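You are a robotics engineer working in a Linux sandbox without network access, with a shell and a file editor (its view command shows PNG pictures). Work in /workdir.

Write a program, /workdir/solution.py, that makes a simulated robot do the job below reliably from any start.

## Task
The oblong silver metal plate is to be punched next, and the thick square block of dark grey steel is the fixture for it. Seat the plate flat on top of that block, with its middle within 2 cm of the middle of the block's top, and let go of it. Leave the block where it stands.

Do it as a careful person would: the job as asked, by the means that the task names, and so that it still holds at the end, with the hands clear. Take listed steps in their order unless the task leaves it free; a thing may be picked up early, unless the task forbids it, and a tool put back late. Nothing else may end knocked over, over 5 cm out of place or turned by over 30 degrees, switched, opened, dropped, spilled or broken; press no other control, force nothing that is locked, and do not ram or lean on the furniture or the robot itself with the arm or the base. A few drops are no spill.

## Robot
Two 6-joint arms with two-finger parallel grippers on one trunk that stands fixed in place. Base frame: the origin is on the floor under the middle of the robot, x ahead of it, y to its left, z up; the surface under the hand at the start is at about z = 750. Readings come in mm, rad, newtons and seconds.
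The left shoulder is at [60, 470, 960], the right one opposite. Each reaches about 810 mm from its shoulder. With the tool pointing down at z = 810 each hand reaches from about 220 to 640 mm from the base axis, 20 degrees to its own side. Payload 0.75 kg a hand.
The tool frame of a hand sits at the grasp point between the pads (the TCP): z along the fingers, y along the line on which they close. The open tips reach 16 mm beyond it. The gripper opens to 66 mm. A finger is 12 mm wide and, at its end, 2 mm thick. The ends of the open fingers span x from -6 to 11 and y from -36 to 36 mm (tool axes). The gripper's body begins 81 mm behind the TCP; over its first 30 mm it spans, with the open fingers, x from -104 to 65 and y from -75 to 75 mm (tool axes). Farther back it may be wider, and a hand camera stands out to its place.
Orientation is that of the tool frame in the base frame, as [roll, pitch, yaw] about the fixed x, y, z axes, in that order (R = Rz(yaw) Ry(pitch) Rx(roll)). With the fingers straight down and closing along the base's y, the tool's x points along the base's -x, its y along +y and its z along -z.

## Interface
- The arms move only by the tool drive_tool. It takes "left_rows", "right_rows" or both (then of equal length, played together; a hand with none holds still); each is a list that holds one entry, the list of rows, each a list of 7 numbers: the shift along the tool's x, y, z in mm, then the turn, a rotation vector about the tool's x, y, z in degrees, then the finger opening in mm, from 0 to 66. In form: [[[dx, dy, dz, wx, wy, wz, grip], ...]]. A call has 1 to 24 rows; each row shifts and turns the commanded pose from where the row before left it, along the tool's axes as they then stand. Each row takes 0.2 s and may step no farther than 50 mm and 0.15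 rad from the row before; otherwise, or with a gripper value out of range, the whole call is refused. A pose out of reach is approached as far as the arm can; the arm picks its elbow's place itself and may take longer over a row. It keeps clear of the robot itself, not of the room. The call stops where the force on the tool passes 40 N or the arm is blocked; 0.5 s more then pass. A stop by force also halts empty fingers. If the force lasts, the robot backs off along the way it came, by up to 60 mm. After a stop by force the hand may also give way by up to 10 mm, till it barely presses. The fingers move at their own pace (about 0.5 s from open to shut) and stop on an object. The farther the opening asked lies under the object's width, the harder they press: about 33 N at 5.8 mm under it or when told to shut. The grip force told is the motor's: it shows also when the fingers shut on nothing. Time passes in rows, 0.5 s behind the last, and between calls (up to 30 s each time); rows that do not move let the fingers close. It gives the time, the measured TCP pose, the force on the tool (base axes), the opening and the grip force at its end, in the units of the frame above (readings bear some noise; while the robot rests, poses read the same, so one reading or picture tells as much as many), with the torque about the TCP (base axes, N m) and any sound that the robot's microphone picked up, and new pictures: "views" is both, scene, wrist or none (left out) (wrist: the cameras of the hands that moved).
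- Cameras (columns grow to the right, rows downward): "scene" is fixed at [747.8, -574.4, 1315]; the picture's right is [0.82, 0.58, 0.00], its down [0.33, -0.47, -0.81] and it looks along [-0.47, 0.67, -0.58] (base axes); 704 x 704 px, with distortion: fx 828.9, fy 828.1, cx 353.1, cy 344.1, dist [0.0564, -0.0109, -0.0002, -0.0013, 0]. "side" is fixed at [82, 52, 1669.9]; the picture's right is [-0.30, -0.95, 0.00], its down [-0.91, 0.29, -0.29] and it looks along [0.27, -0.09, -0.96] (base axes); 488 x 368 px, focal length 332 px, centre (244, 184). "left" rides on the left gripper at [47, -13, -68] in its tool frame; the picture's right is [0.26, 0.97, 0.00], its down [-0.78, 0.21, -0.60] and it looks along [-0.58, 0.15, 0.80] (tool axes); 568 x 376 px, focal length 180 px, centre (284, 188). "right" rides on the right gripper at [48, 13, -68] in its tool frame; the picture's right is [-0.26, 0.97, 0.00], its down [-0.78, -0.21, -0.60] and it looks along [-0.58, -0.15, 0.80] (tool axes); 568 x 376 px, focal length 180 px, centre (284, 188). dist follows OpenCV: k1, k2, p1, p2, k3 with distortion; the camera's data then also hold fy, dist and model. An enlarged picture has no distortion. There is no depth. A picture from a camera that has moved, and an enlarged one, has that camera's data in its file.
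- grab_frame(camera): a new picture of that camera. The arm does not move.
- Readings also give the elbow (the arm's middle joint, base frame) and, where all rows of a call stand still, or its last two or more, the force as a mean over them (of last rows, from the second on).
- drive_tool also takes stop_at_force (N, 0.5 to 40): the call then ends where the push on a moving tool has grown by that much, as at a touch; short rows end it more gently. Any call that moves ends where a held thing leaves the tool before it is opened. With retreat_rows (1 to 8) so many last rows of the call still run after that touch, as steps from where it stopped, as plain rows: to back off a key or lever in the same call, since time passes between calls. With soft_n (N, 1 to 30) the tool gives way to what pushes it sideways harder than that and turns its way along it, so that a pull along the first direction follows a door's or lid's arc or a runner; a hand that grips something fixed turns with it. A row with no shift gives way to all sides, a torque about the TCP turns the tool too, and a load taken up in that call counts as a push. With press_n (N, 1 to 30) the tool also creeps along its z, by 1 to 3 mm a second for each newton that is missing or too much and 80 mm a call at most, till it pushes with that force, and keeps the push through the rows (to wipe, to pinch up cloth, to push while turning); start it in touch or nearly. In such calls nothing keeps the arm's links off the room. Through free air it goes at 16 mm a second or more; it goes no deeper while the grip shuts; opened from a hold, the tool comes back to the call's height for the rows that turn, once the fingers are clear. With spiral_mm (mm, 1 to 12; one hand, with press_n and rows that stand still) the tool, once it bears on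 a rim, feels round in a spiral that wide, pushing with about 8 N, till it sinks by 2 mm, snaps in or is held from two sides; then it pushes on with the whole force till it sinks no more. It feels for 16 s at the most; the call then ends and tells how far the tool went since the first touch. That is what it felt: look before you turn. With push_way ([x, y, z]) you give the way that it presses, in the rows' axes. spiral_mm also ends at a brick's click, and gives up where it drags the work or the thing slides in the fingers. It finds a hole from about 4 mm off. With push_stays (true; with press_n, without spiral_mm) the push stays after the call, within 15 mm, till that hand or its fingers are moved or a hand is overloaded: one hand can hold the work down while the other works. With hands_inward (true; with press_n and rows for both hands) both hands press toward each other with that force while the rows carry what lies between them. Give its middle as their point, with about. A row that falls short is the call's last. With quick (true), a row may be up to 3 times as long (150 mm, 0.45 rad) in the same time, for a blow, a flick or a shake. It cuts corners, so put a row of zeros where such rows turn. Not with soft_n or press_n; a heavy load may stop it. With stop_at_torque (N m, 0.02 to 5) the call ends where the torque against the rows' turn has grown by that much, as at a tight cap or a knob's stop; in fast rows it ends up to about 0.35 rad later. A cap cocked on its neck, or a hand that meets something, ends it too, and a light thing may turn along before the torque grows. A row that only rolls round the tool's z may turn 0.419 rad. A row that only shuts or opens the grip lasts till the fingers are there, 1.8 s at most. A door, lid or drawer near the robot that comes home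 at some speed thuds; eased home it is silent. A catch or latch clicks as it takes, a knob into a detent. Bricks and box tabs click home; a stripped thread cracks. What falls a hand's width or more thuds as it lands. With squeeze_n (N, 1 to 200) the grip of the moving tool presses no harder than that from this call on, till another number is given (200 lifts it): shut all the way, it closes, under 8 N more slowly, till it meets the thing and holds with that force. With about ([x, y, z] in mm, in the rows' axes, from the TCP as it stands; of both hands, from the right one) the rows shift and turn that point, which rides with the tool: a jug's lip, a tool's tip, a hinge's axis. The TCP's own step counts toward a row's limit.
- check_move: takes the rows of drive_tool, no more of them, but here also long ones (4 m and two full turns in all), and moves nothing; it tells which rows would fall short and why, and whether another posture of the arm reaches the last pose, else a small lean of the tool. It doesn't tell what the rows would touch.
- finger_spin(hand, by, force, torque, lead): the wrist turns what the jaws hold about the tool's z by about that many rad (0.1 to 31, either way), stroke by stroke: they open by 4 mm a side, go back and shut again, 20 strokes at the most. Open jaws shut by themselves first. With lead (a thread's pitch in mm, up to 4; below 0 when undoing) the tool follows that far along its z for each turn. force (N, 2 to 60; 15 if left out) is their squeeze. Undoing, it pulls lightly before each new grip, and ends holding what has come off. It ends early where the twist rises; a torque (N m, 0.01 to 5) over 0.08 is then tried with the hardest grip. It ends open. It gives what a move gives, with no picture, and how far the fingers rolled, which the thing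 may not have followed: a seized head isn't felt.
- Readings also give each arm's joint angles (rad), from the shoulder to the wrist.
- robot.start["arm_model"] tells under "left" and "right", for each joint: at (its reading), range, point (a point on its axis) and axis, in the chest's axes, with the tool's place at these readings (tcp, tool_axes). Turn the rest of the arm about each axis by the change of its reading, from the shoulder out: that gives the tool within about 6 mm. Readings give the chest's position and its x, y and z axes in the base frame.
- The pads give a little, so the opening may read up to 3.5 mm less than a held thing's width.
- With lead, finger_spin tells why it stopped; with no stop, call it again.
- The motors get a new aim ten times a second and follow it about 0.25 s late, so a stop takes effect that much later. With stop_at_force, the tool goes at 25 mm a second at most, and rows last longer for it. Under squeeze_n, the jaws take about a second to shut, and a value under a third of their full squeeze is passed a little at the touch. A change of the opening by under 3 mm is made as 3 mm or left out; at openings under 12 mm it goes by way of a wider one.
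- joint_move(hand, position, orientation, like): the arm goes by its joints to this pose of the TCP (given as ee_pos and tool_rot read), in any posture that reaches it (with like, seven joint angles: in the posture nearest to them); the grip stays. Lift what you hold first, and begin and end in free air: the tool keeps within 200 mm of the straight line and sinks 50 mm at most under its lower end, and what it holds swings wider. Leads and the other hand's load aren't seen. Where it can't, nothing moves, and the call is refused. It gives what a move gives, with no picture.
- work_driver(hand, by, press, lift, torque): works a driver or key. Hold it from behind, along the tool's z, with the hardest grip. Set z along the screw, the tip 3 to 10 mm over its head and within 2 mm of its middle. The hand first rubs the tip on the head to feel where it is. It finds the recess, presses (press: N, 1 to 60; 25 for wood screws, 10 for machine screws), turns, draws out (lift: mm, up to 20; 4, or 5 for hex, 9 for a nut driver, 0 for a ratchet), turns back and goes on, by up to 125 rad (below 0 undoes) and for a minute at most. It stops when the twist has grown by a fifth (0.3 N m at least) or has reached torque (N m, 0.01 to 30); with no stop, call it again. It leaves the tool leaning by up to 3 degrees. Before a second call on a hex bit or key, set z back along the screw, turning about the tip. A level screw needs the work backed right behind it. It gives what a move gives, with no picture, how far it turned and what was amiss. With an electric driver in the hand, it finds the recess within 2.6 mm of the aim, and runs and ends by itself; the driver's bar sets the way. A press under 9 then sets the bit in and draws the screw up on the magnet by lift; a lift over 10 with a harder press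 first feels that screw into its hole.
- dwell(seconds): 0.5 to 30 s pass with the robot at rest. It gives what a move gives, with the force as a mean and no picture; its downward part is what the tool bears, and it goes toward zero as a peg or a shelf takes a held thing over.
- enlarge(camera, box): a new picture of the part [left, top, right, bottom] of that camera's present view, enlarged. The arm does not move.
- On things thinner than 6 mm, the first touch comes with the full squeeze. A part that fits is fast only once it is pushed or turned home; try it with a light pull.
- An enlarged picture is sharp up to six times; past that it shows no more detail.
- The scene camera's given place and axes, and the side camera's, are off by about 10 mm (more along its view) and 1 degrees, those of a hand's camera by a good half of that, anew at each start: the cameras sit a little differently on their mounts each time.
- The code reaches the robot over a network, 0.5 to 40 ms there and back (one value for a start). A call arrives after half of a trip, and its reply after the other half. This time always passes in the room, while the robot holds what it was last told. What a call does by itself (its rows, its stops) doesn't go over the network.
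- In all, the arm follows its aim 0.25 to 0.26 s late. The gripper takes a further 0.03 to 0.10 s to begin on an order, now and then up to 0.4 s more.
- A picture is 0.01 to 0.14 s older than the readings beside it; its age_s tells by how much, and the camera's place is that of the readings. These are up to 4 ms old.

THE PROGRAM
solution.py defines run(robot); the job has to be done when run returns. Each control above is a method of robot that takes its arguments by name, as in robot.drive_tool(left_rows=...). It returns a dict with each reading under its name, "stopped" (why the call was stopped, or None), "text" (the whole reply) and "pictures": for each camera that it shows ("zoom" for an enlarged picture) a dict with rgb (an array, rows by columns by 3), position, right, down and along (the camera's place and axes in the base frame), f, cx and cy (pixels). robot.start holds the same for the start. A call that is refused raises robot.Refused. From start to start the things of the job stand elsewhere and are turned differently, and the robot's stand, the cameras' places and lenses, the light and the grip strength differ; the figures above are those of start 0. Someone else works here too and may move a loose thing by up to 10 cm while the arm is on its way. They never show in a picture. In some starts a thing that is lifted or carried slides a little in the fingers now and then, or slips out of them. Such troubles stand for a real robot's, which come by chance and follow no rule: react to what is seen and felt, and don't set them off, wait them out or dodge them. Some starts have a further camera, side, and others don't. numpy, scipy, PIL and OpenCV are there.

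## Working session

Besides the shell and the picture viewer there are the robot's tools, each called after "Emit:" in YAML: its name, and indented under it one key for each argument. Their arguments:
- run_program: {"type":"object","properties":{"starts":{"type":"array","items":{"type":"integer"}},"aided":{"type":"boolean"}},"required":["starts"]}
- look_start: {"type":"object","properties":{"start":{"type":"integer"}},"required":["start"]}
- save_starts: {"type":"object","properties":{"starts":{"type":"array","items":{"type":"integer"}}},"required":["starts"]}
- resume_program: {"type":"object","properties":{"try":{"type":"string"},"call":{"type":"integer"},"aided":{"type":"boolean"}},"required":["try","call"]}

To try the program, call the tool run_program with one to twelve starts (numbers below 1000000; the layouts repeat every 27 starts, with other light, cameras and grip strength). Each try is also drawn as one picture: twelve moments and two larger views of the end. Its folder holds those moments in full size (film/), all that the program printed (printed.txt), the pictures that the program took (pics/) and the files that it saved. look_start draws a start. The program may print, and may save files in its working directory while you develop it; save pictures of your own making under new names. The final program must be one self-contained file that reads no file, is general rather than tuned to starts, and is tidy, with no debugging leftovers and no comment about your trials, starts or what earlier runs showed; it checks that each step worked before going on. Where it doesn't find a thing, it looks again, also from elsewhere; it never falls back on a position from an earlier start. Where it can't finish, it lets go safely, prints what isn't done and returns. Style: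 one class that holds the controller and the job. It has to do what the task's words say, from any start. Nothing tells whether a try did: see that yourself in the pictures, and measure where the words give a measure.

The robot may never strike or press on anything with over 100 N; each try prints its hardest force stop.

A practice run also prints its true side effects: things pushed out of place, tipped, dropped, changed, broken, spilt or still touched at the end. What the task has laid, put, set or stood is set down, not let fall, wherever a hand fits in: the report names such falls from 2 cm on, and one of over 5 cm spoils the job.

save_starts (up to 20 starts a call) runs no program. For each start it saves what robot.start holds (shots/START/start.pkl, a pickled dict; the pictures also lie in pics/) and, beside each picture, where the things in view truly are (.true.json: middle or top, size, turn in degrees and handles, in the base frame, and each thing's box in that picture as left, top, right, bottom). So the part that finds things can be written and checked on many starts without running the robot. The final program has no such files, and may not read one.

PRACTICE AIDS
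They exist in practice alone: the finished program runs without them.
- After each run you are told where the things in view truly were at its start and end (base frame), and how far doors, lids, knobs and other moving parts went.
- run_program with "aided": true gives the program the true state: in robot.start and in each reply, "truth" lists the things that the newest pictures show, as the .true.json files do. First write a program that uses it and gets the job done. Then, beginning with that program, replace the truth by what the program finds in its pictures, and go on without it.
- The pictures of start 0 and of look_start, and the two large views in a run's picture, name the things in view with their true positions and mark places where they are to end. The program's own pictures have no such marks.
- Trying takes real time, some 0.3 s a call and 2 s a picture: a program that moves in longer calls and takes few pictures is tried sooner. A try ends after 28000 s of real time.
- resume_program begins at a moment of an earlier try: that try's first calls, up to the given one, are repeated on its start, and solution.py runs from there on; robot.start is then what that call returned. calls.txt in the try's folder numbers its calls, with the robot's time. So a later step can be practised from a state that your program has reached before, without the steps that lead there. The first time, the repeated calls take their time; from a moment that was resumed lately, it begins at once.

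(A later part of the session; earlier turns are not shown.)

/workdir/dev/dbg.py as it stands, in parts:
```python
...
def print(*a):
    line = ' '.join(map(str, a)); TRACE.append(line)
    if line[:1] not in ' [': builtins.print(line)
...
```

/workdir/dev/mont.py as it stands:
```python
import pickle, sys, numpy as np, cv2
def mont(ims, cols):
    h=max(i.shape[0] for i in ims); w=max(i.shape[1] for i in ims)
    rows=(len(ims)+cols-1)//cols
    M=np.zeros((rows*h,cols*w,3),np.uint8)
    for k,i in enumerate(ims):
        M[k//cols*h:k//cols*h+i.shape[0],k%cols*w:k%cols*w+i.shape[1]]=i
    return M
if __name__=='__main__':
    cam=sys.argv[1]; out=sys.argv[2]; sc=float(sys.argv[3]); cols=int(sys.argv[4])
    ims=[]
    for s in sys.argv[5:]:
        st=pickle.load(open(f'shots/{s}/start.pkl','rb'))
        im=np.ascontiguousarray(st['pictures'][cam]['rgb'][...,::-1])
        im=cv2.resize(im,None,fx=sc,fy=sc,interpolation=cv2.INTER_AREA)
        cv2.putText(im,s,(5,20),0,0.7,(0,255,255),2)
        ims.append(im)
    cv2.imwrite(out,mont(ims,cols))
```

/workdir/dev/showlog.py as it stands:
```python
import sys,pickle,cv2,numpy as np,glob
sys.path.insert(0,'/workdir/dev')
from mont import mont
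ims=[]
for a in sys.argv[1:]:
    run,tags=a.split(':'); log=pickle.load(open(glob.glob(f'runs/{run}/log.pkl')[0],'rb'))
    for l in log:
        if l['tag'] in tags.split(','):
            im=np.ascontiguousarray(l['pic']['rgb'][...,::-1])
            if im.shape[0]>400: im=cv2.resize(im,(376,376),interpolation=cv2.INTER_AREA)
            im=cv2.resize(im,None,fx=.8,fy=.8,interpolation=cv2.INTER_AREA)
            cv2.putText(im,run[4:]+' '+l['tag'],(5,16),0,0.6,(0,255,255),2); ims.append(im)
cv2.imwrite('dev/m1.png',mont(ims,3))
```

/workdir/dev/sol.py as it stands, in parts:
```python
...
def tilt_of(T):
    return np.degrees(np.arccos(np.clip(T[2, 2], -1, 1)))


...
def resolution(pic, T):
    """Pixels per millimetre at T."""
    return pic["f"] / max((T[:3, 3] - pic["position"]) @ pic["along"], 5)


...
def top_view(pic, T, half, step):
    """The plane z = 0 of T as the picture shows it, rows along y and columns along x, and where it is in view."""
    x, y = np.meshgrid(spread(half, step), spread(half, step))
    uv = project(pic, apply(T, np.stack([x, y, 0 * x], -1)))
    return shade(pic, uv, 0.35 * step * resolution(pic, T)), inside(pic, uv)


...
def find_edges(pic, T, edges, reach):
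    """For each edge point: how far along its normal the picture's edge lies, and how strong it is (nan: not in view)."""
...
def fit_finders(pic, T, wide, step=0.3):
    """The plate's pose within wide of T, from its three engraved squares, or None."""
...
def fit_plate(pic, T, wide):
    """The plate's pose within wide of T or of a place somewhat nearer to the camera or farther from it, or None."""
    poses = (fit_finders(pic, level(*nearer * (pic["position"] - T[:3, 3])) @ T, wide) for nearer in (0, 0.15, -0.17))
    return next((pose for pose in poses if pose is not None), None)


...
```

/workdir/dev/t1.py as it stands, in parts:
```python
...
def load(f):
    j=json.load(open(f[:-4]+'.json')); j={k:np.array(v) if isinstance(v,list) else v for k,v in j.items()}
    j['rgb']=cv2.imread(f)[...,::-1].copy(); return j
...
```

View /workdir/dev/m1.png

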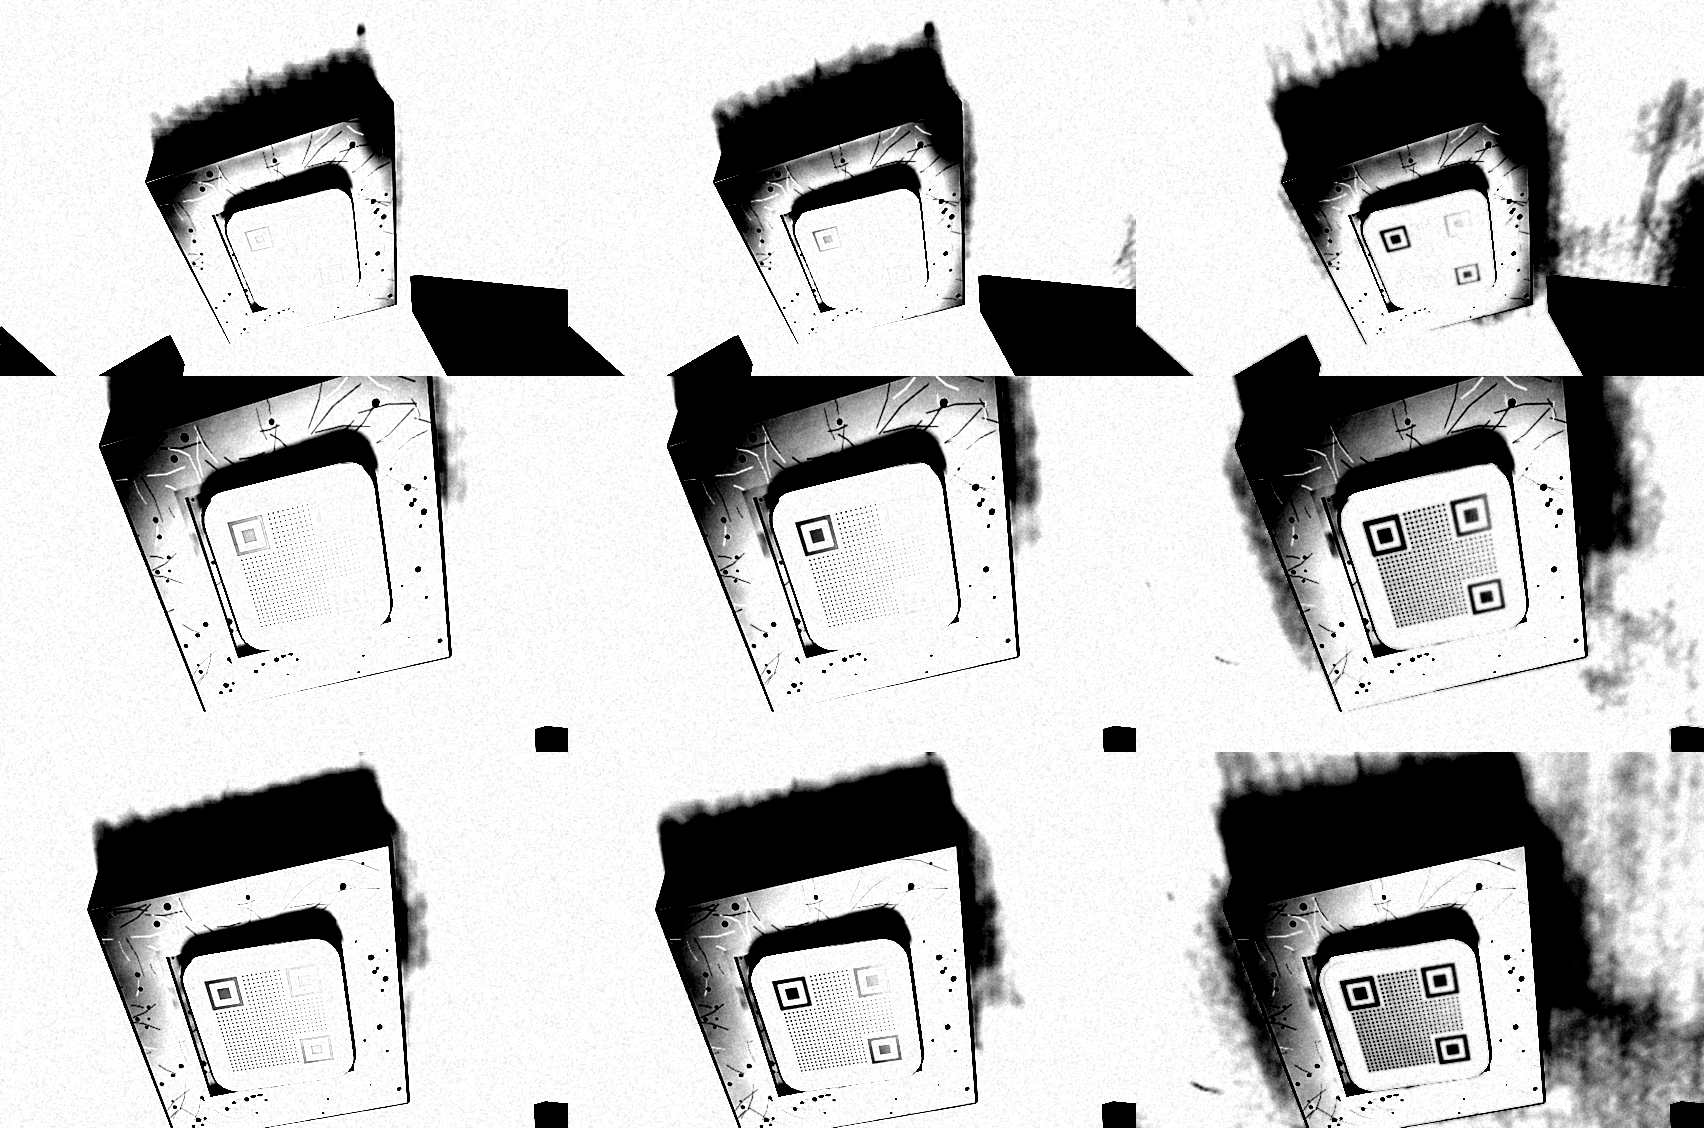

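```bash
cd /workdir; grep -v '^ *free' runs/029_start50/trace.txt | cut -c1-200 | awk '/work_home/{exit} 1'; echo ...; tail -42 runs/029_start50/trace.txt | cut -c1-330; python3 dev/showlog.py 029_start50:40,42,72,77,103,165,247,253,408
```

```text
[0 0s] == locate plate right
  see#2 scene plate P [ 629.  -146.2  748.7] [142.5   0.2  -0.1] TRUE [633.0, -148.0, 753.0] 143.0 0 B [316.0, -6.0] -6.0
[2 0s] == locate block right
  see#4 scene block B [309.   -0.8 761.4] [83.3 -1.   0.6] TRUE [633.0, -148.0, 753.0] 143.0 0 B [316.0, -6.0] -6.0
  move [ 395.  470. 1001.] lean 0 miss [-1.2 -0.4 -3.5] [-0.9  0.7 -0.1] push 4.4 F [0.9, -0.5, 5.0]
[5 10s] == inspect block right
  move [306. -26. 883.] lean 15 miss [ 0.4 -1.5 -3.4] [-1.   0.2  0.1] push 5.8 F [-8.1, -12.7, 2.1]
  see#8 right block B [306.5 -15.9 779.5] [81.6 -1.7  3.4] TRUE [633.0, -148.0, 753.0] 143.0 0 B [316.0, -6.0] -6.0
[8 16s] == inspect plate right
  move [ 596. -189.  858.] lean 30 miss [-0.4  0.8 -3.5] [0.6 0.5 0.1] push 4.0 F [-17.1, -6.5, 1.6]
  see#11 right plate P [ 627.1 -156.3  762.8] [140.5  -3.3  -1.9] TRUE [633.0, -148.0, 753.0] 143.0 0 B [316.0, -6.0] -6.0
  fingers [12.2  3.6 -8.8] 0.68 singles [12.2  3.6 -9. ] 0.71 [12.2  3.6 -9. ] 0.77 [12.2  3.6 -8.6] 0.55
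[11 20s] == pick right
  grip 56.0 56.0 0.1
  move [ 605. -198.  862.] lean 32 miss [-1.4  0.2 -3.2] [0.  0.3 0. ] push -5.8 F [0.2, 0.5, -5.8]
  see#14 right plate P [ 628.1 -155.7  764.2] [140.5  -3.3  -2. ] TRUE [633.0, -148.0, 753.0] 143.0 0 B [316.0, -6.0] -6.0
  move [ 622. -173.  817.] lean 32 miss [1.2 0.  2.9] [-0.2  0.  -0.4] push 5.3 F [-18.8, -8.8, 4.2]
  see#16 right plate P [ 627.5 -157.8  763.2] [140.5  -3.3  -2. ] TRUE [633.0, -148.0, 753.0] 143.0 0 B [316.0, -6.0] -6.0
  move [ 636. -156.  788.] lean 32 miss [-0.  -0.6  0.6] [ 0.  -0.   0.2] push 4.5 F [-23.6, -10.5, 4.6]
  see#18 right plate P [ 627.5 -159.5  763. ] [140.6  -3.4  -1.9] TRUE [633.0, -148.0, 753.0] 143.0 0 B [316.0, -6.0] -6.0
  creep 6 False left [-0.5 -0.7 -1. ] [-0.   0.   0.1] F [6.0, 2.4, 3.3]
  creep 11 True left [-0.7  0.6 -5.1] [-0.3 -0.   0.2] F [0.2, -1.2, 9.2]
  grip 0 39.5 27.2
  see#38 right plate P [ 631.7 -153.8  791.2] [140.2  -2.   -4.4] tip [-3.1  0.1 -3. ] TRUE [637.0, -141.0, 781.0] 143.0 3 B [316.0, -6.0] -6.0
[38 44s] == carry right
  move [308. -21. 819.] lean 21 miss [ 2.1 -3.  -9. ] [-0.8 -0.8 -0.3] push -9.0 F [6.5, 14.8, -7.8]
  see#41 right block B [305.3 -10.4 772.5] [-9.4  3.5  0.1] rel [-4.4 -8.8 27.1] [1.  5.1 1. ] tip [-3.   0.  -2.9] TRUE [311.0, -14.0, 794.0] 85.0 5 B [316.0, -6.0] -6.0
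[41 52s] == lower right
  move [311. -15. 800.] lean 21 miss [-0.4  2.5  5.4] [ 0.4  0.1 -0. ] push 2.6 F [-5.8, -16.1, 1.5]
  see#43 right block B [304.8  -9.8 773.1] [-9.3  3.4 -0.1] rel [-5.4  1.9 21.6] [-0.   6.2  0.6] tip [-3.   0.1 -2.9] TRUE [310.0, -3.0, 789.0] 84.0 6 B [316.0, -6.0] -6.0
  creep 14 False left [-0.1  0.7  1.9] [ 0.1 -0.   0. ] F [-4.3, -9.6, 2.9]
  see#58 right block B [305.8  -9.9 773.2] [-9.4  3.5  0.3] rel [-3.7 -0.7  9.5] [ 0.   6.  -0.5] tip [-3.   0.1 -2.9] TRUE [312.0, -6.0, 777.0] 84.0 6 B [316.0, -6.0] -6.0
  creep 2 False left [ 1.2 -0.2  0.1] [ 0.5  0.  -0.3] F [-6.9, -13.8, 4.5]
  see#61 right block B [305.7  -9.9 772.8] [-9.4  3.5  0. ] rel [-3.4  0.   9.7] [ 0.3  5.9 -0.2] tip [-3.1  0.1 -2.9] TRUE [312.0, -6.0, 777.0] 84.0 6 B [316.0, -6.0] -6.0
  creep 10 True left [-1.3 -0.6 -4.1] [ 0.1  0.3 -0.2] F [-2.1, -6.4, 8.5]
  see#72 right block B [306.1  -9.9 773.1] [-9.5  3.5  0. ] rel [-1.   0.4  4.5] [0.3 5.9 0. ] tip [-3.1  0.1 -2.9] TRUE [315.0, -5.0, 772.0] 84.0 6 B [316.0, -6.0] -6.0
  grip 48.0 48.6 0.7
...
  move [314. -28. 878.] lean 15 miss [-0.7  0.3  1.4] [-0.  -0.1  0.1] push 4.8 F [-3.8, -5.2, 3.2]
  see#745 right block B [308.1 -15.2 780. ] [80.7 -1.6  3.4] rel [ 0.5 -0.3  2.2] [ 0.1 -0.2  3.3] TRUE [318.0, -6.0, 771.0] 84.0 3 B [318.0, -6.0] -7.0
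  fingers [12.2  3.6 -8.8] 0.76 singles [12.   3.6 -8.6] 0.76 [12.   3.6 -8.6] 0.77 [12.2  3.6 -8.8] 0.76 [12.2  3.6 -9. ] 0.76
[745 638s] == work_home right
  move [316. -12. 835.] lean 17 miss [0.7 1.6 2.7] [ 0.6 -0.3  0.2] push 5.9 F [-8.7, -13.7, 3.6]
  see#747 right block B [311.5 -16.6 780.4] [80.5 -1.6  3.6] rel [ 0.5 -0.2  2.3] [-0.  -0.5  2.8] TRUE [318.0, -6.0, 771.0] 84.0 3 B [318.0, -6.0] -7.0
  grip 0 0.0 20.5
  move [294.   1. 805.] lean 17 miss [0.6 0.9 1.9] [-0.  -0.1  0. ] push 5.2 F [1.8, 1.0, 5.3]
    free 5.2 steps -1.7/-1.9/5.5 -1.6/-1.6/5.3 -1.7/-1.9/5.7 -1.5/-1.3/5.0 -1.7/-1.1/5.4 -1.6/-2.1/5.0 -1.7/-3.0/4.3 -2.0/-0.7/8.1 -0.8/-0.1/8.4 -0.7/0.1/11.1
  creep 10 True left [-0.6 -0.6 -7.2] [-0.1  0.2 -0.1] F [-6.1, -10.1, 10.5]
    free 5.2 steps -0.0/-0.1/9.4 -0.0/-0.3/10.6 0.0/-0.0/8.8 -0.6/0.1/8.9 -0.6/0.1/10.3 0.0/-0.2/9.4 0.0/0.2/5.6 -1.5/0.0/8.6 -0.7/-0.0/10.3 0.0/0.1/8.0 -0.8/0.0/9.3 0.0/0.0/9.2 0.0/0.0/9.5 0.0/-0.1/8.2 -0.8/0.0/10.4 -0.0/0.0/10.2 -0.0/0.0/12.0 -0.0/0.0/11.9 -0.0/0.0/13.5 -0.0/0.0/12.1
  creep 20 True left [ 0.4  1.1 -5. ] [ 0.2 -0.3  0.1] F [1.9, -1.3, 12.1]
  move [319. -14. 835.] lean 17 miss [-0.9 -1.8 -7.5] [-0.9  0.1  0.1] push -9.0 F [-1.1, 0.6, -9.0]
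  see#783 right block B [312.5 -16.6 781. ] [80.4 -1.7  3.5] rel [ 0.4 -0.2  2.5] [ 0.  -0.2  3. ] TRUE [318.0, -5.0, 771.0] 83.0 3 B [318.0, -6.0] -7.0
  grip 0 0.0 20.9
  move [295.   1. 806.] lean 17 miss [0.6 1.7 8.3] [ 0.9 -0.2 -0.3] push 5.7 F [2.2, 1.8, 5.9]
    free 5.7 steps -2.0/-2.6/3.5 -2.0/-2.1/5.2 -2.0/-2.3/5.5 -2.0/-2.2/5.6 -2.0/-1.8/6.6 -1.7/-2.5/3.7 -2.0/-2.3/5.2 -2.0/-1.8/3.7 -2.0/-1.2/4.7 -2.0/-2.0/7.5 -1.4/-0.0/9.1 -1.0/0.0/8.8 -1.0/-0.0/9.6 -0.8/-0.2/12.0 0.0/-0.0/9.9 -0.7/-0.1/9.9 -0.7/0.1/9.1 -0.9/-0.1/8.1 -1.2/0.1/7.5 -1.4/-0.1/8.5 -1.1/0.1/10.4 -0.5/0.3/9.2 -0.9/-0
  creep 23 True left [-0.3  0.1 -6.2] [-0.   0.1  0. ] F [-1.1, 0.1, 10.9]
    free 5.7 steps -0.0/0.0/12.0 -0.0/0.0/11.7 -0.0/-0.1/14.5 -0.0/-0.0/15.5 -0.0/0.0/14.2 -0.0/-0.0/16.0 -0.0/0.1/17.6 0.0/-0.3/15.2 0.0/-0.0/13.5 0.0/0.0/13.5 0.0/-0.1/14.2 0.0/0.2/11.9
  creep 12 True left [-0.8 -0.2 -5. ] [-0.3  0.2  0. ] F [-6.5, 3.4, 11.9]
  move [320. -14. 836.] lean 17 miss [-0.2 -1.2 -6.4] [-0.9  0.4  0.3] push -8.3 F [3.1, 6.9, -7.3]
  see#824 right block B [312.8 -16.7 781.2] [80.4 -1.7  3.5] rel [ 0.5 -0.1  2.4] [ 0.  -0.3  3. ] TRUE [318.0, -5.0, 771.0] 83.0 3 B [318.0, -6.0] -7.0
  grip 0 0.0 20.9
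  move [295.   1. 806.] lean 17 miss [1.8 3.  7.2] [ 0.5 -0.4  0.1] push 5.0 F [2.5, 2.8, 5.3]
    free 5.0 steps -2.0/-3.1/3.1 -2.0/-2.4/4.9 -2.0/-0.5/5.7 -2.0/-3.1/5.8 -2.0/-1.4/6.6 -1.8/-4.1/3.6 -2.0/-0.0/5.6 -2.0/-3.2/5.9 -2.0/-1.9/5.2 -2.0/-0.2/9.3 -1.0/0.0/10.3 -0.7/0.0/10.4 -0.6/-0.1/9.1 -1.0/0.0/7.4 -1.5/-0.0/7.6 -1.5/0.0/10.7 -0.5/0.0/10.0 -0.8/0.0/12.1
  creep 18 True left [-1.2 -0.1 -6. ] [-0.3  0.2 -0.1] F [-0.8, 3.4, 12.2]
    free 5.0 steps -0.0/0.0/11.3 -0.0/0.1/10.4 -0.7/0.0/13.4 -0.0/-0.2/16.7 -0.0/0.1/15.3 -0.0/0.0/14.8 -0.0/-0.1/15.7
  creep 7 True left [-0.2 -0.2 -5.1] [ 0.   0.4 -0.1] F [-10.4, -8.5, 15.1]
  move [320. -14. 836.] lean 17 miss [-1.5 -3.2 -8.3] [-0.2  0.3 -0.4] push -8.5 F [0.0, -0.5, -8.6]
  see#855 right block B [312.9 -16.5 781. ] [80.2 -1.8  3.4] rel [ 0.5 -0.2  2.5] [ 0.1 -0.2  3.1] TRUE [318.0, -5.0, 771.0] 83.0 3 B [318.0, -5.0] -7.0
  grip 0 0.0 21.7
  move [295.   1. 806.] lean 17 miss [1.1 0.7 7.5] [ 0.3 -0.2  0.3] push 5.2 F [0.1, -0.5, 5.2]
    free 5.2 steps -2.0/-2.6/5.5 -2.0/-2.6/4.8 -2.0/-1.8/5.7 -2.0/-2.0/5.6 -2.0/-2.2/5.3 -2.0/-2.1/5.9 -2.0/-2.4/5.3 -2.0/-3.1/6.2 -2.0/-1.6/7.2 -2.0/0.1/13.2 -0.5/-0.1/8.8 -1.8/-0.1/13.2 0.0/0.1/0.3 -1.9/-0.1/8.7 -1.8/-0.0/10.3 -1.3/-0.0/9.0 -1.7/0.0/11.8 -0.9/0.0/10.9 -1.1/0.1/10.8 -1.2/-0.1/10.8 -1.2/-0.1/15.7
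  creep 21 True left [-0.3  0.5 -6. ] [-0.  -0.1 -0.1] F [5.4, 10.1, 16.3]
    free 5.2 steps -0.0/0.0/15.6 -0.0/0.0/16.2 -0.0/0.0/17.0 -0.0/0.0/16.7 -0.0/-0.0/19.9 -0.0/-0.1/17.4 -0.0/-0.0/17.3 -0.0/0.4/18.3 -0.0/-0.4/18.8 -0.0/-0.0/18.2
  creep 10 True left [-0.5 -0.7 -5.1] [-0.1  0.3 -0. ] F [-12.6, -8.2, 17.5]
  move [320. -14. 836.] lean 17 miss [-0.6 -0.4 -8.2] [-0.6  0.4 -0.1] push -9.4 F [-1.5, -0.3, -9.5]
  see#892 right block B [312.9 -16.1 781.3] [80.2 -1.7  3.6] rel [ 0.5 -0.1  1.6] [-0.2 -0.   0.2] TRUE [318.0, -5.0, 770.0] 83.0 1 B [318.0, -5.0] -7.0
[892 761s] == withdraw right
  move [ 407. -474.  992.] lean 0 miss [-3.2  1.1 -2.3] [ 1.9  0.3 -0.1] push 4.7 F [-12.3, 0.0, -3.5]
The plate is seated in the block.
calls 894 time 767.3
```

View /workdir/dev/m1.png

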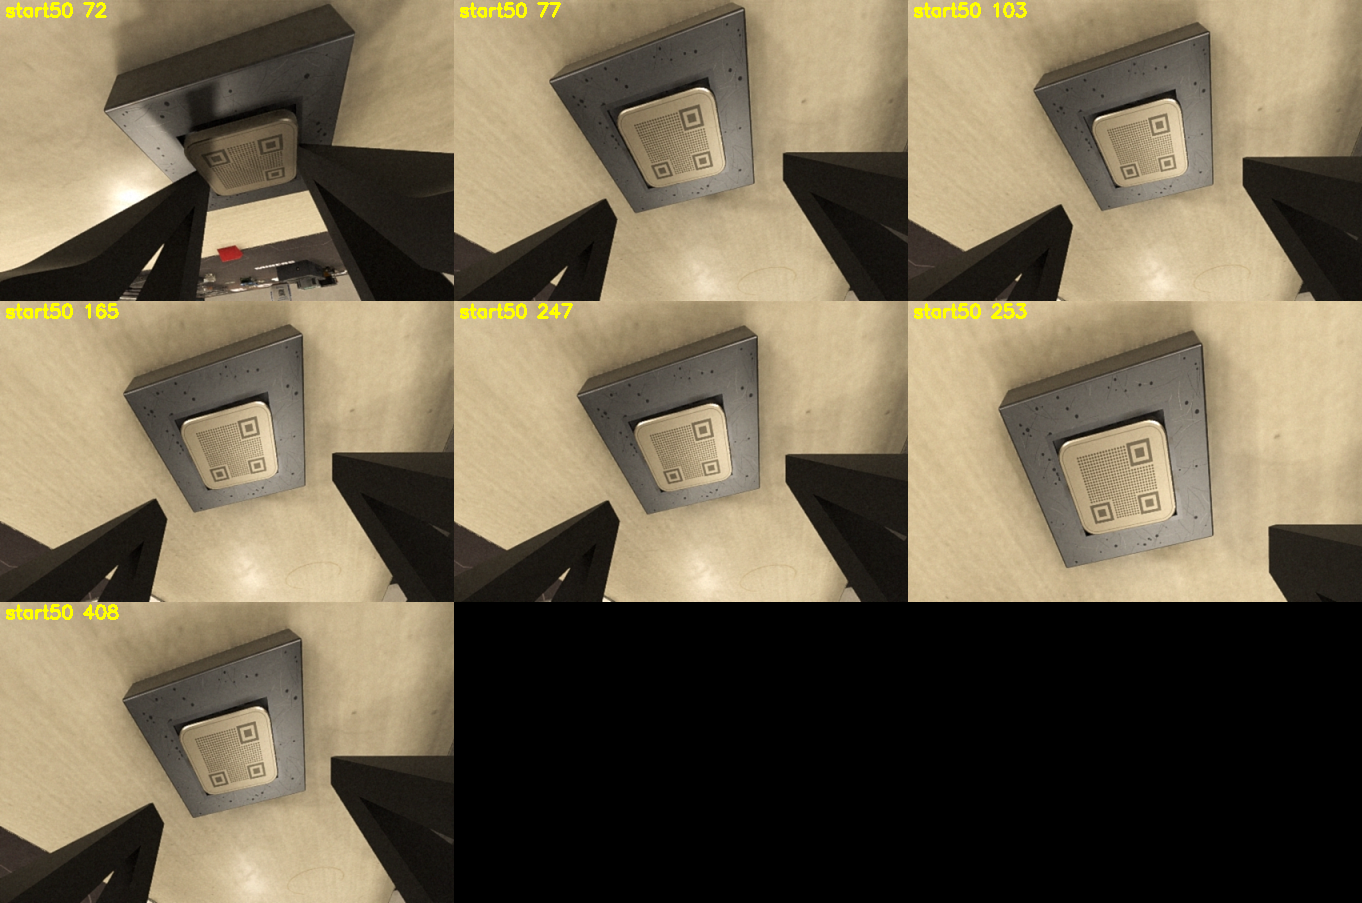

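```bash
cd /workdir; for r in runs/029_*; do echo $r; grep -v '^ *free' $r/trace.txt | awk '/work_home/{f=1} f' | grep 'see#' | grep rel | sed 's/right block//; s/left block//' | head -7 | cut -c1-170; done
```

```text
runs/029_start27
  see#72  B [257.4 106.3 762.1] [122.2  -0.3  -1.8] rel [-2.8  0.4  3.5] [0.2 4.4 0.5] TRUE [260.0, 95.0, 771.0] -148.0 4 B [259.0, 98.0] -148.0
  see#115  B [257.9 108.2 762. ] [122.8  -0.4  -1.7] rel [ 0.1 -0.4  2.3] [0.2 0.8 0.5] TRUE [259.0, 100.0, 770.0] -147.0 0 B [259.0, 100.0] -147.0
runs/029_start33
  see#70  B [292.5  90.4 767.5] [83.   2.1  2.9] rel [-0.3  0.7  3.2] [-0.1  3.8  0.1] TRUE [289.0, 100.0, 771.0] 174.0 3 B [290.0, 101.0] 84.0
  see#93  B [292.2  90.4 766.9] [83.   2.   2.9] rel [0.3 0.4 1.8] [-0.1  0.4  0.1] TRUE [290.0, 101.0, 770.0] 174.0 0 B [290.0, 101.0] 84.0
runs/029_start38
  see#61  B [272.   11.8 771.1] [123.4  -0.1  -0.7] rel [-2.7 -2.9  4.4] [-0.1  0.4 -0.5] TRUE [271.0, 11.0, 772.0] -146.0 0 B [267.0, 12.0] -146.0
  see#90  B [271.7  11.9 770.8] [123.3  -0.2  -0.9] rel [-2.2 -1.   4.3] [-0.8  4.2 -3.7] TRUE [269.0, 10.0, 772.0] -147.0 5 B [266.0, 12.0] -146.0
  see#126  B [271.1  13.9 771. ] [123.6  -0.2  -0.9] rel [ 0.2 -0.9  2. ] [-0.   0.4 -0.2] TRUE [266.0, 14.0, 770.0] -146.0 0 B [266.0, 14.0] -146.0
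runs/029_start43
runs/029_start45
  see#73  B [333.7 115.6 768. ] [90.4  3.3 -6.9] rel [ 0.1 -0.7  3. ] [ 0.   3.2 -0.1] TRUE [352.0, 120.0, 771.0] 173.0 3 B [351.0, 120.0] 173.0
  see#97  B [332.9 116.  767.9] [90.5  3.3 -6.9] rel [ 0.  -0.7  1.8] [ 0.1 -0.3  0. ] TRUE [352.0, 120.0, 770.0] 173.0 0 B [351.0, 120.0] 173.0
runs/029_start47
  see#78  B [355.1  98.4 773.8] [39.  -1.4 -0.4] rel [-0.3  0.6  3.2] [0.6 3.2 0.1] TRUE [366.0, 87.0, 771.0] 128.0 3 B [367.0, 87.0] 37.0
  see#112  B [357.1 100.3 773.6] [38.6 -2.  -0.4] rel [0.3 0.7 2.1] [-0.1  0.3  0.1] TRUE [368.0, 90.0, 770.0] 127.0 0 B [369.0, 89.0] 37.0
runs/029_start50
  see#77  B [310.2 -17.7 780.6] [81.3 -1.7  3.4] rel [0.6 1.1 2.7] [ 0.1 -0.2  3.2] TRUE [315.0, -6.0, 771.0] 84.0 4 B [316.0, -6.0] -6.0
  see#103  B [310.5 -17.3 781. ] [81.2 -1.8  3.5] rel [0.8 1.1 2.3] [-0.  -0.4  3. ] TRUE [315.0, -6.0, 771.0] 84.0 4 B [316.0, -6.0] -6.0
  see#137  B [310.8 -17.4 781. ] [81.3 -1.8  3.5] rel [0.8 1.1 2.5] [ 0.  -0.1  3. ] TRUE [315.0, -6.0, 771.0] 84.0 4 B [316.0, -6.0] -6.0
  see#165  B [311.1 -17.2 781.2] [81.2 -1.8  3.5] rel [ 0.5 -0.   2.5] [-0.  -0.2  2.9] TRUE [316.0, -6.0, 771.0] 84.0 3 B [316.0, -6.0] -6.0
  see#205  B [311.2 -17.2 781.1] [81.  -1.8  3.3] rel [ 0.5 -0.1  2.5] [ 0.1 -0.1  3.1] TRUE [316.0, -6.0, 771.0] 84.0 3 B [316.0, -6.0] -6.0
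  see#247  B [311.5 -17.3 780.8] [81.  -1.8  3.4] rel [ 0.5 -0.1  2.5] [ 0.  -0.2  3. ] TRUE [316.0, -6.0, 771.0] 84.0 3 B [316.0, -6.0] -6.0
  see#253  B [307.1 -15.8 779.9] [81.3 -1.6  3.4] rel [ 0.5 -0.2  2.2] [ 0.1 -0.2  3.3] TRUE [316.0, -6.0, 771.0] 84.0 3 B [316.0, -6.0] -6.0
runs/029_start51
  see#73  B [361.5 -33.7 765. ] [45.4 -0.1 -2. ] rel [-0.1 -1.6  4.2] [ 0.4  3.5 -3.7] TRUE [357.0, -35.0, 772.0] 132.0 5 B [356.0, -33.0] -49.0
  see#106  B [361.3 -33.1 764.8] [45.5 -0.1 -2. ] rel [-0.2 -0.7  3.2] [-0.2  3.6 -0.1] TRUE [356.0, -34.0, 771.0] 131.0 3 B [356.0, -33.0] -49.0
  see#124  B [362.3 -31.8 764.7] [45.6 -0.2 -2. ] rel [ 0.2 -0.2  1.9] [-0.1  0.1 -0.2] TRUE [357.0, -32.0, 770.0] 131.0 0 B [357.0, -31.0] -49.0
runs/029_start53
  see#68  B [311.9 138.  772.5] [73.1 -3.  -3.2] rel [-0.6 -1.   3.1] [-0.5  3.7  0.3] TRUE [310.0, 119.0, 771.0] 160.0 4 B [310.0, 120.0] -20.0
  see#97  B [312.8 141.5 772.8] [73.6 -3.  -3. ] rel [ 0.5 -0.8  1.8] [-0.1  0.2  0.2] TRUE [311.0, 123.0, 770.0] 161.0 0 B [311.0, 123.0] -19.0
```

Emit:
save_starts:
  starts: [43,50]

```text
shots/43: start.pkl, pics/000_scene.true.json, pics/000_right.true.json, pics/000_left.true.json, pics/000_side.true.json
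shots/50: start.pkl, pics/000_scene.true.json, pics/000_right.true.json, pics/000_left.true.json, pics/000_side.true.json
```

```bash
cd /workdir; cat > dev/t31.py <<'E'
import pickle,time,sys,glob
exec(open('dev/sol.py').read())
np.set_printoptions(precision=1,suppress=True,linewidth=200)
def mk(kind):
    def shade(pic, uv, blur):
        rgb=pic["rgb"]; grey = rgb.mean(2, dtype=np.float32)
        if kind=='min': grey=rgb.min(2).astype(np.float32)
        elif kind: grey=grey+kind[0]*np.maximum(rgb.min(2).astype(np.float32)-kind[1],0)
        if blur > 0.4:
            grey = cv2.GaussianBlur(grey, (0, 0), min(blur, 12))
        return np.log(cv2.remap(grey, uv.astype(np.float32), None, cv2.INTER_LINEAR, borderMode=cv2.BORDER_REPLICATE) + 15)
    return shade
L={e['tag']:e for e in pickle.load(open('runs/029_start43/log.pkl','rb'))}
for tag in ('42','44','56','57','70','75','84','95','106','117'):
    e=L[tag]; pic=e['pic']; G=e['known']['plate'] if e['known']['plate'] is not None else e['guess']
    print(tag,end=' ')
    for kind in (None,'min',(1,200),(2,220),(4,230)):
        shade=mk(kind)
        r=fit_plate(pic,G,24)
        print('|',None if r is None else (r[:3,3],round(tilt_of(r),1)),end=' ')
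    print()
E
python3 dev/t31.py | sed 's/array//g; s/np.float64//g'
```

```text
42 | None | None | (([305.8,  17.5, 770.6]), (8.4)) | (([305.8,  17.2, 770.9]), (8.5)) | (([305.8,  17.1, 771. ]), (8.4)) 
44 | None | None | None | (([311.1,  30.5, 780.6]), (6.3)) | (([311.1,  30.2, 780.8]), (6.1)) 
56 | None | None | None | (([309.5,  31.8, 769.6]), (6.9)) | (([309.5,  31.5, 769.9]), (6.9)) 
57 | None | None | None | (([309.5,  31.7, 769.6]), (6.9)) | (([309.6,  31.4, 769.9]), (6.9)) 
70 | None | None | None | None | (([309.4,  32.9, 764.5]), (5.0)) 
75 | None | None | None | None | None 
84 | None | None | None | None | None 
95 | None | None | None | None | (([304.2,  30.3, 760.7]), (9.2)) 
106 | None | None | None | None | (([304.3,  30.3, 760.2]), (9.2)) 
117 | None | None | None | None | None 
```

```bash
cd /workdir; cat > dev/t32.py <<'E'
exec(open('dev/t31.py').read().split("L={")[0])
sys.path.insert(0,'dev'); from mont import mont
L={e['tag']:e for e in pickle.load(open('runs/029_start43/log.pkl','rb'))}
_fe=fit_edges; ims=[]
def fit_edges(pic,T,edges,reaches,prior):
    R,f=_fe(pic,T,edges,reaches,prior)
    off,st=find_edges(pic,R,edges,0.4)
    print('   fits',np.nansum(f)/len(f),'res',round(resolution(pic,R),1),R[:3,3],round(tilt_of(R),1))
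    with np.printoptions(precision=2): print('   off',off.reshape(3,3,12).mean(2).ravel(),'\n   str',st.reshape(3,3,12).mean(2).ravel(), '\n   ok',f.reshape(3,3,12).sum(2).ravel())
    v=top_view(pic,R,25,0.15)[0]; v=np.clip((v-np.percentile(v[70:-70,70:-70],1))/np.ptp(v[70:-70,70:-70])*255,0,255).astype(np.uint8); ims.append(cv2.cvtColor(v,cv2.COLOR_GRAY2BGR))
    return R,f
for tag in ('42','70','75','84','95'):
    e=L[tag]; pic=e['pic']; G=e['known']['plate'] if e['known']['plate'] is not None else e['guess']
    for kind in (None,'min',(4,230)):
        print(tag,kind); shade=mk(kind); r=fit_finders(pic,G,24)
cv2.imwrite('dev/m1.png',mont(ims,3))
E
python3 dev/t32.py
```

```text
42 None
   fits 0.8148148148148148 res 3.9 [305.8  17.8 770.3] 8.5
   off [-0.19  0.28 -0.22 -0.12  0.2  -0.14 -0.13  0.22 -0.2 ] 
   str [0.1  0.1  0.09 0.19 0.19 0.17 0.16 0.16 0.14] 
   ok [ 6.  6.  6. 12. 10. 12. 12. 12. 12.]
42 min
   fits 0.8611111111111112 res 3.9 [305.8  17.7 770.4] 8.5
   off [-0.17  0.25 -0.21 -0.11  0.18 -0.13 -0.12  0.2  -0.18] 
   str [0.15 0.15 0.14 0.25 0.25 0.23 0.21 0.21 0.19] 
   ok [ 9.  6.  6. 12. 12. 12. 12. 12. 12.]
42 (4, 230)
   fits 1.0 res 3.9 [305.8  17.1 771. ] 8.4
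   off [-0.07  0.07 -0.07 -0.05  0.04 -0.04 -0.05  0.05 -0.05] 
   str [0.23 0.23 0.23 0.29 0.3  0.29 0.25 0.25 0.24] 
   ok [12. 12. 12. 12. 12. 12. 12. 12. 12.]
70 None
   fits 0.6851851851851852 res 3.7 [309.4  33.9 763.6] 5.6
   off [-0.16  0.32 -0.22 -0.19  0.05 -0.23 -0.16  0.3  -0.25] 
   str [0.07 0.07 0.07 0.06 0.05 0.04 0.1  0.1  0.09] 
   ok [ 8.  6.  6.  6.  6.  6. 12. 12. 12.]
70 min
   fits 0.7222222222222222 res 3.7 [309.4  33.8 763.7] 5.6
   off [-0.14  0.28 -0.2  -0.17  0.26 -0.22 -0.14  0.27 -0.23] 
   str [0.12 0.12 0.12 0.11 0.1  0.09 0.15 0.15 0.13] 
   ok [12.  6.  6.  6.  6.  6. 12. 12. 12.]
70 (4, 230)
   fits 1.0 res 3.7 [309.4  32.9 764.5] 5.0
   off [-0.08  0.1  -0.07 -0.1   0.12 -0.12 -0.05  0.08 -0.08] 
   str [0.23 0.22 0.22 0.22 0.22 0.21 0.24 0.24 0.21] 
   ok [12. 12. 12. 12. 12. 12. 12. 12. 12.]
75 None
   fits 0.3425925925925926 res 2.5 [286.   58.4 757.4] 4.1
   off [-0.04  0.27 -0.31 -0.23 -0.15 -0.12 -0.19 -0.03 -0.25] 
   str [0.01 0.01 0.01 0.02 0.1  0.   0.11 0.08 0.01] 
   ok [7. 0. 9. 1. 4. 0. 7. 6. 3.]
75 min
   fits 0.6111111111111112 res 2.9 [306.4  33.5 761.7] 11.3
   off [-0.1   0.34 -0.26 -0.1  -0.05 -0.11 -0.12  0.28 -0.36] 
   str [0.08 0.07 0.08 0.01 0.01 0.   0.03 0.03 0.04] 
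   ok [12.  6.  9.  2.  3.  0. 12. 11. 11.]
75 (4, 230)
   fits 0.7407407407407407 res 2.9 [306.5  33.  762.4] 10.8
   off [-0.08  0.26 -0.16 -0.13 -0.06 -0.13 -0.16  0.28 -0.38] 
   str [0.21 0.21 0.2  0.02 0.02 0.01 0.11 0.11 0.12] 
   ok [12. 12. 12.  5.  4.  5. 12.  9.  9.]
84 None
   fits 0.49074074074074076 res 4.0 [303.6  31.6 759.1] 8.8
   off [-0.13  0.26 -0.19 -0.13  0.25 -0.19 -0.15  0.26 -0.2 ] 
   str [0.08 0.08 0.08 0.02 0.02 0.02 0.02 0.02 0.02] 
   ok [6. 6. 6. 5. 6. 6. 6. 6. 6.]
84 min
   fits 0.5277777777777778 res 4.0 [303.6  31.6 759.2] 8.9
   off [-0.12  0.24 -0.17 -0.14  0.25 -0.19 -0.15  0.25 -0.21] 
   str [0.14 0.14 0.13 0.05 0.05 0.04 0.05 0.05 0.05] 
   ok [9. 6. 6. 6. 6. 6. 6. 6. 6.]
84 (4, 230)
   fits 0.6666666666666666 res 4.1 [303.6  31.  760.3] 9.6
   off [-0.02  0.12 -0.07 -0.16  0.24 -0.21 -0.15  0.24 -0.21] 
   str [0.25 0.25 0.24 0.17 0.17 0.16 0.18 0.18 0.17] 
   ok [12. 12. 12.  6.  6.  6.  6.  6.  6.]
95 None
   fits 0.6296296296296297 res 3.8 [304.3  31.4 758.7] 9.6
   off [-0.12  0.26 -0.17 -0.16  0.3  -0.22 -0.17  0.08 -0.24] 
   str [0.12 0.12 0.11 0.03 0.03 0.03 0.06 0.04 0.04] 
   ok [12.  6.  8.  6.  6.  6.  9.  6.  9.]
95 min
   fits 0.6203703703703703 res 3.8 [304.3  31.3 759. ] 9.4
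   off [-0.11  0.24 -0.16 -0.15  0.27 -0.21 -0.16  0.21 -0.23] 
   str [0.18 0.18 0.17 0.08 0.08 0.07 0.11 0.1  0.09] 
   ok [12.  7.  9.  6.  6.  6.  9.  6.  6.]
95 (4, 230)
   fits 0.9814814814814815 res 3.8 [304.2  30.3 760.7] 9.2
   off [-0.04  0.08 -0.07 -0.12  0.15 -0.14 -0.06  0.1  -0.1 ] 
   str [0.27 0.27 0.27 0.21 0.21 0.2  0.21 0.22 0.2 ] 
   ok [12. 12. 12. 12. 10. 12. 12. 12. 12.]
```

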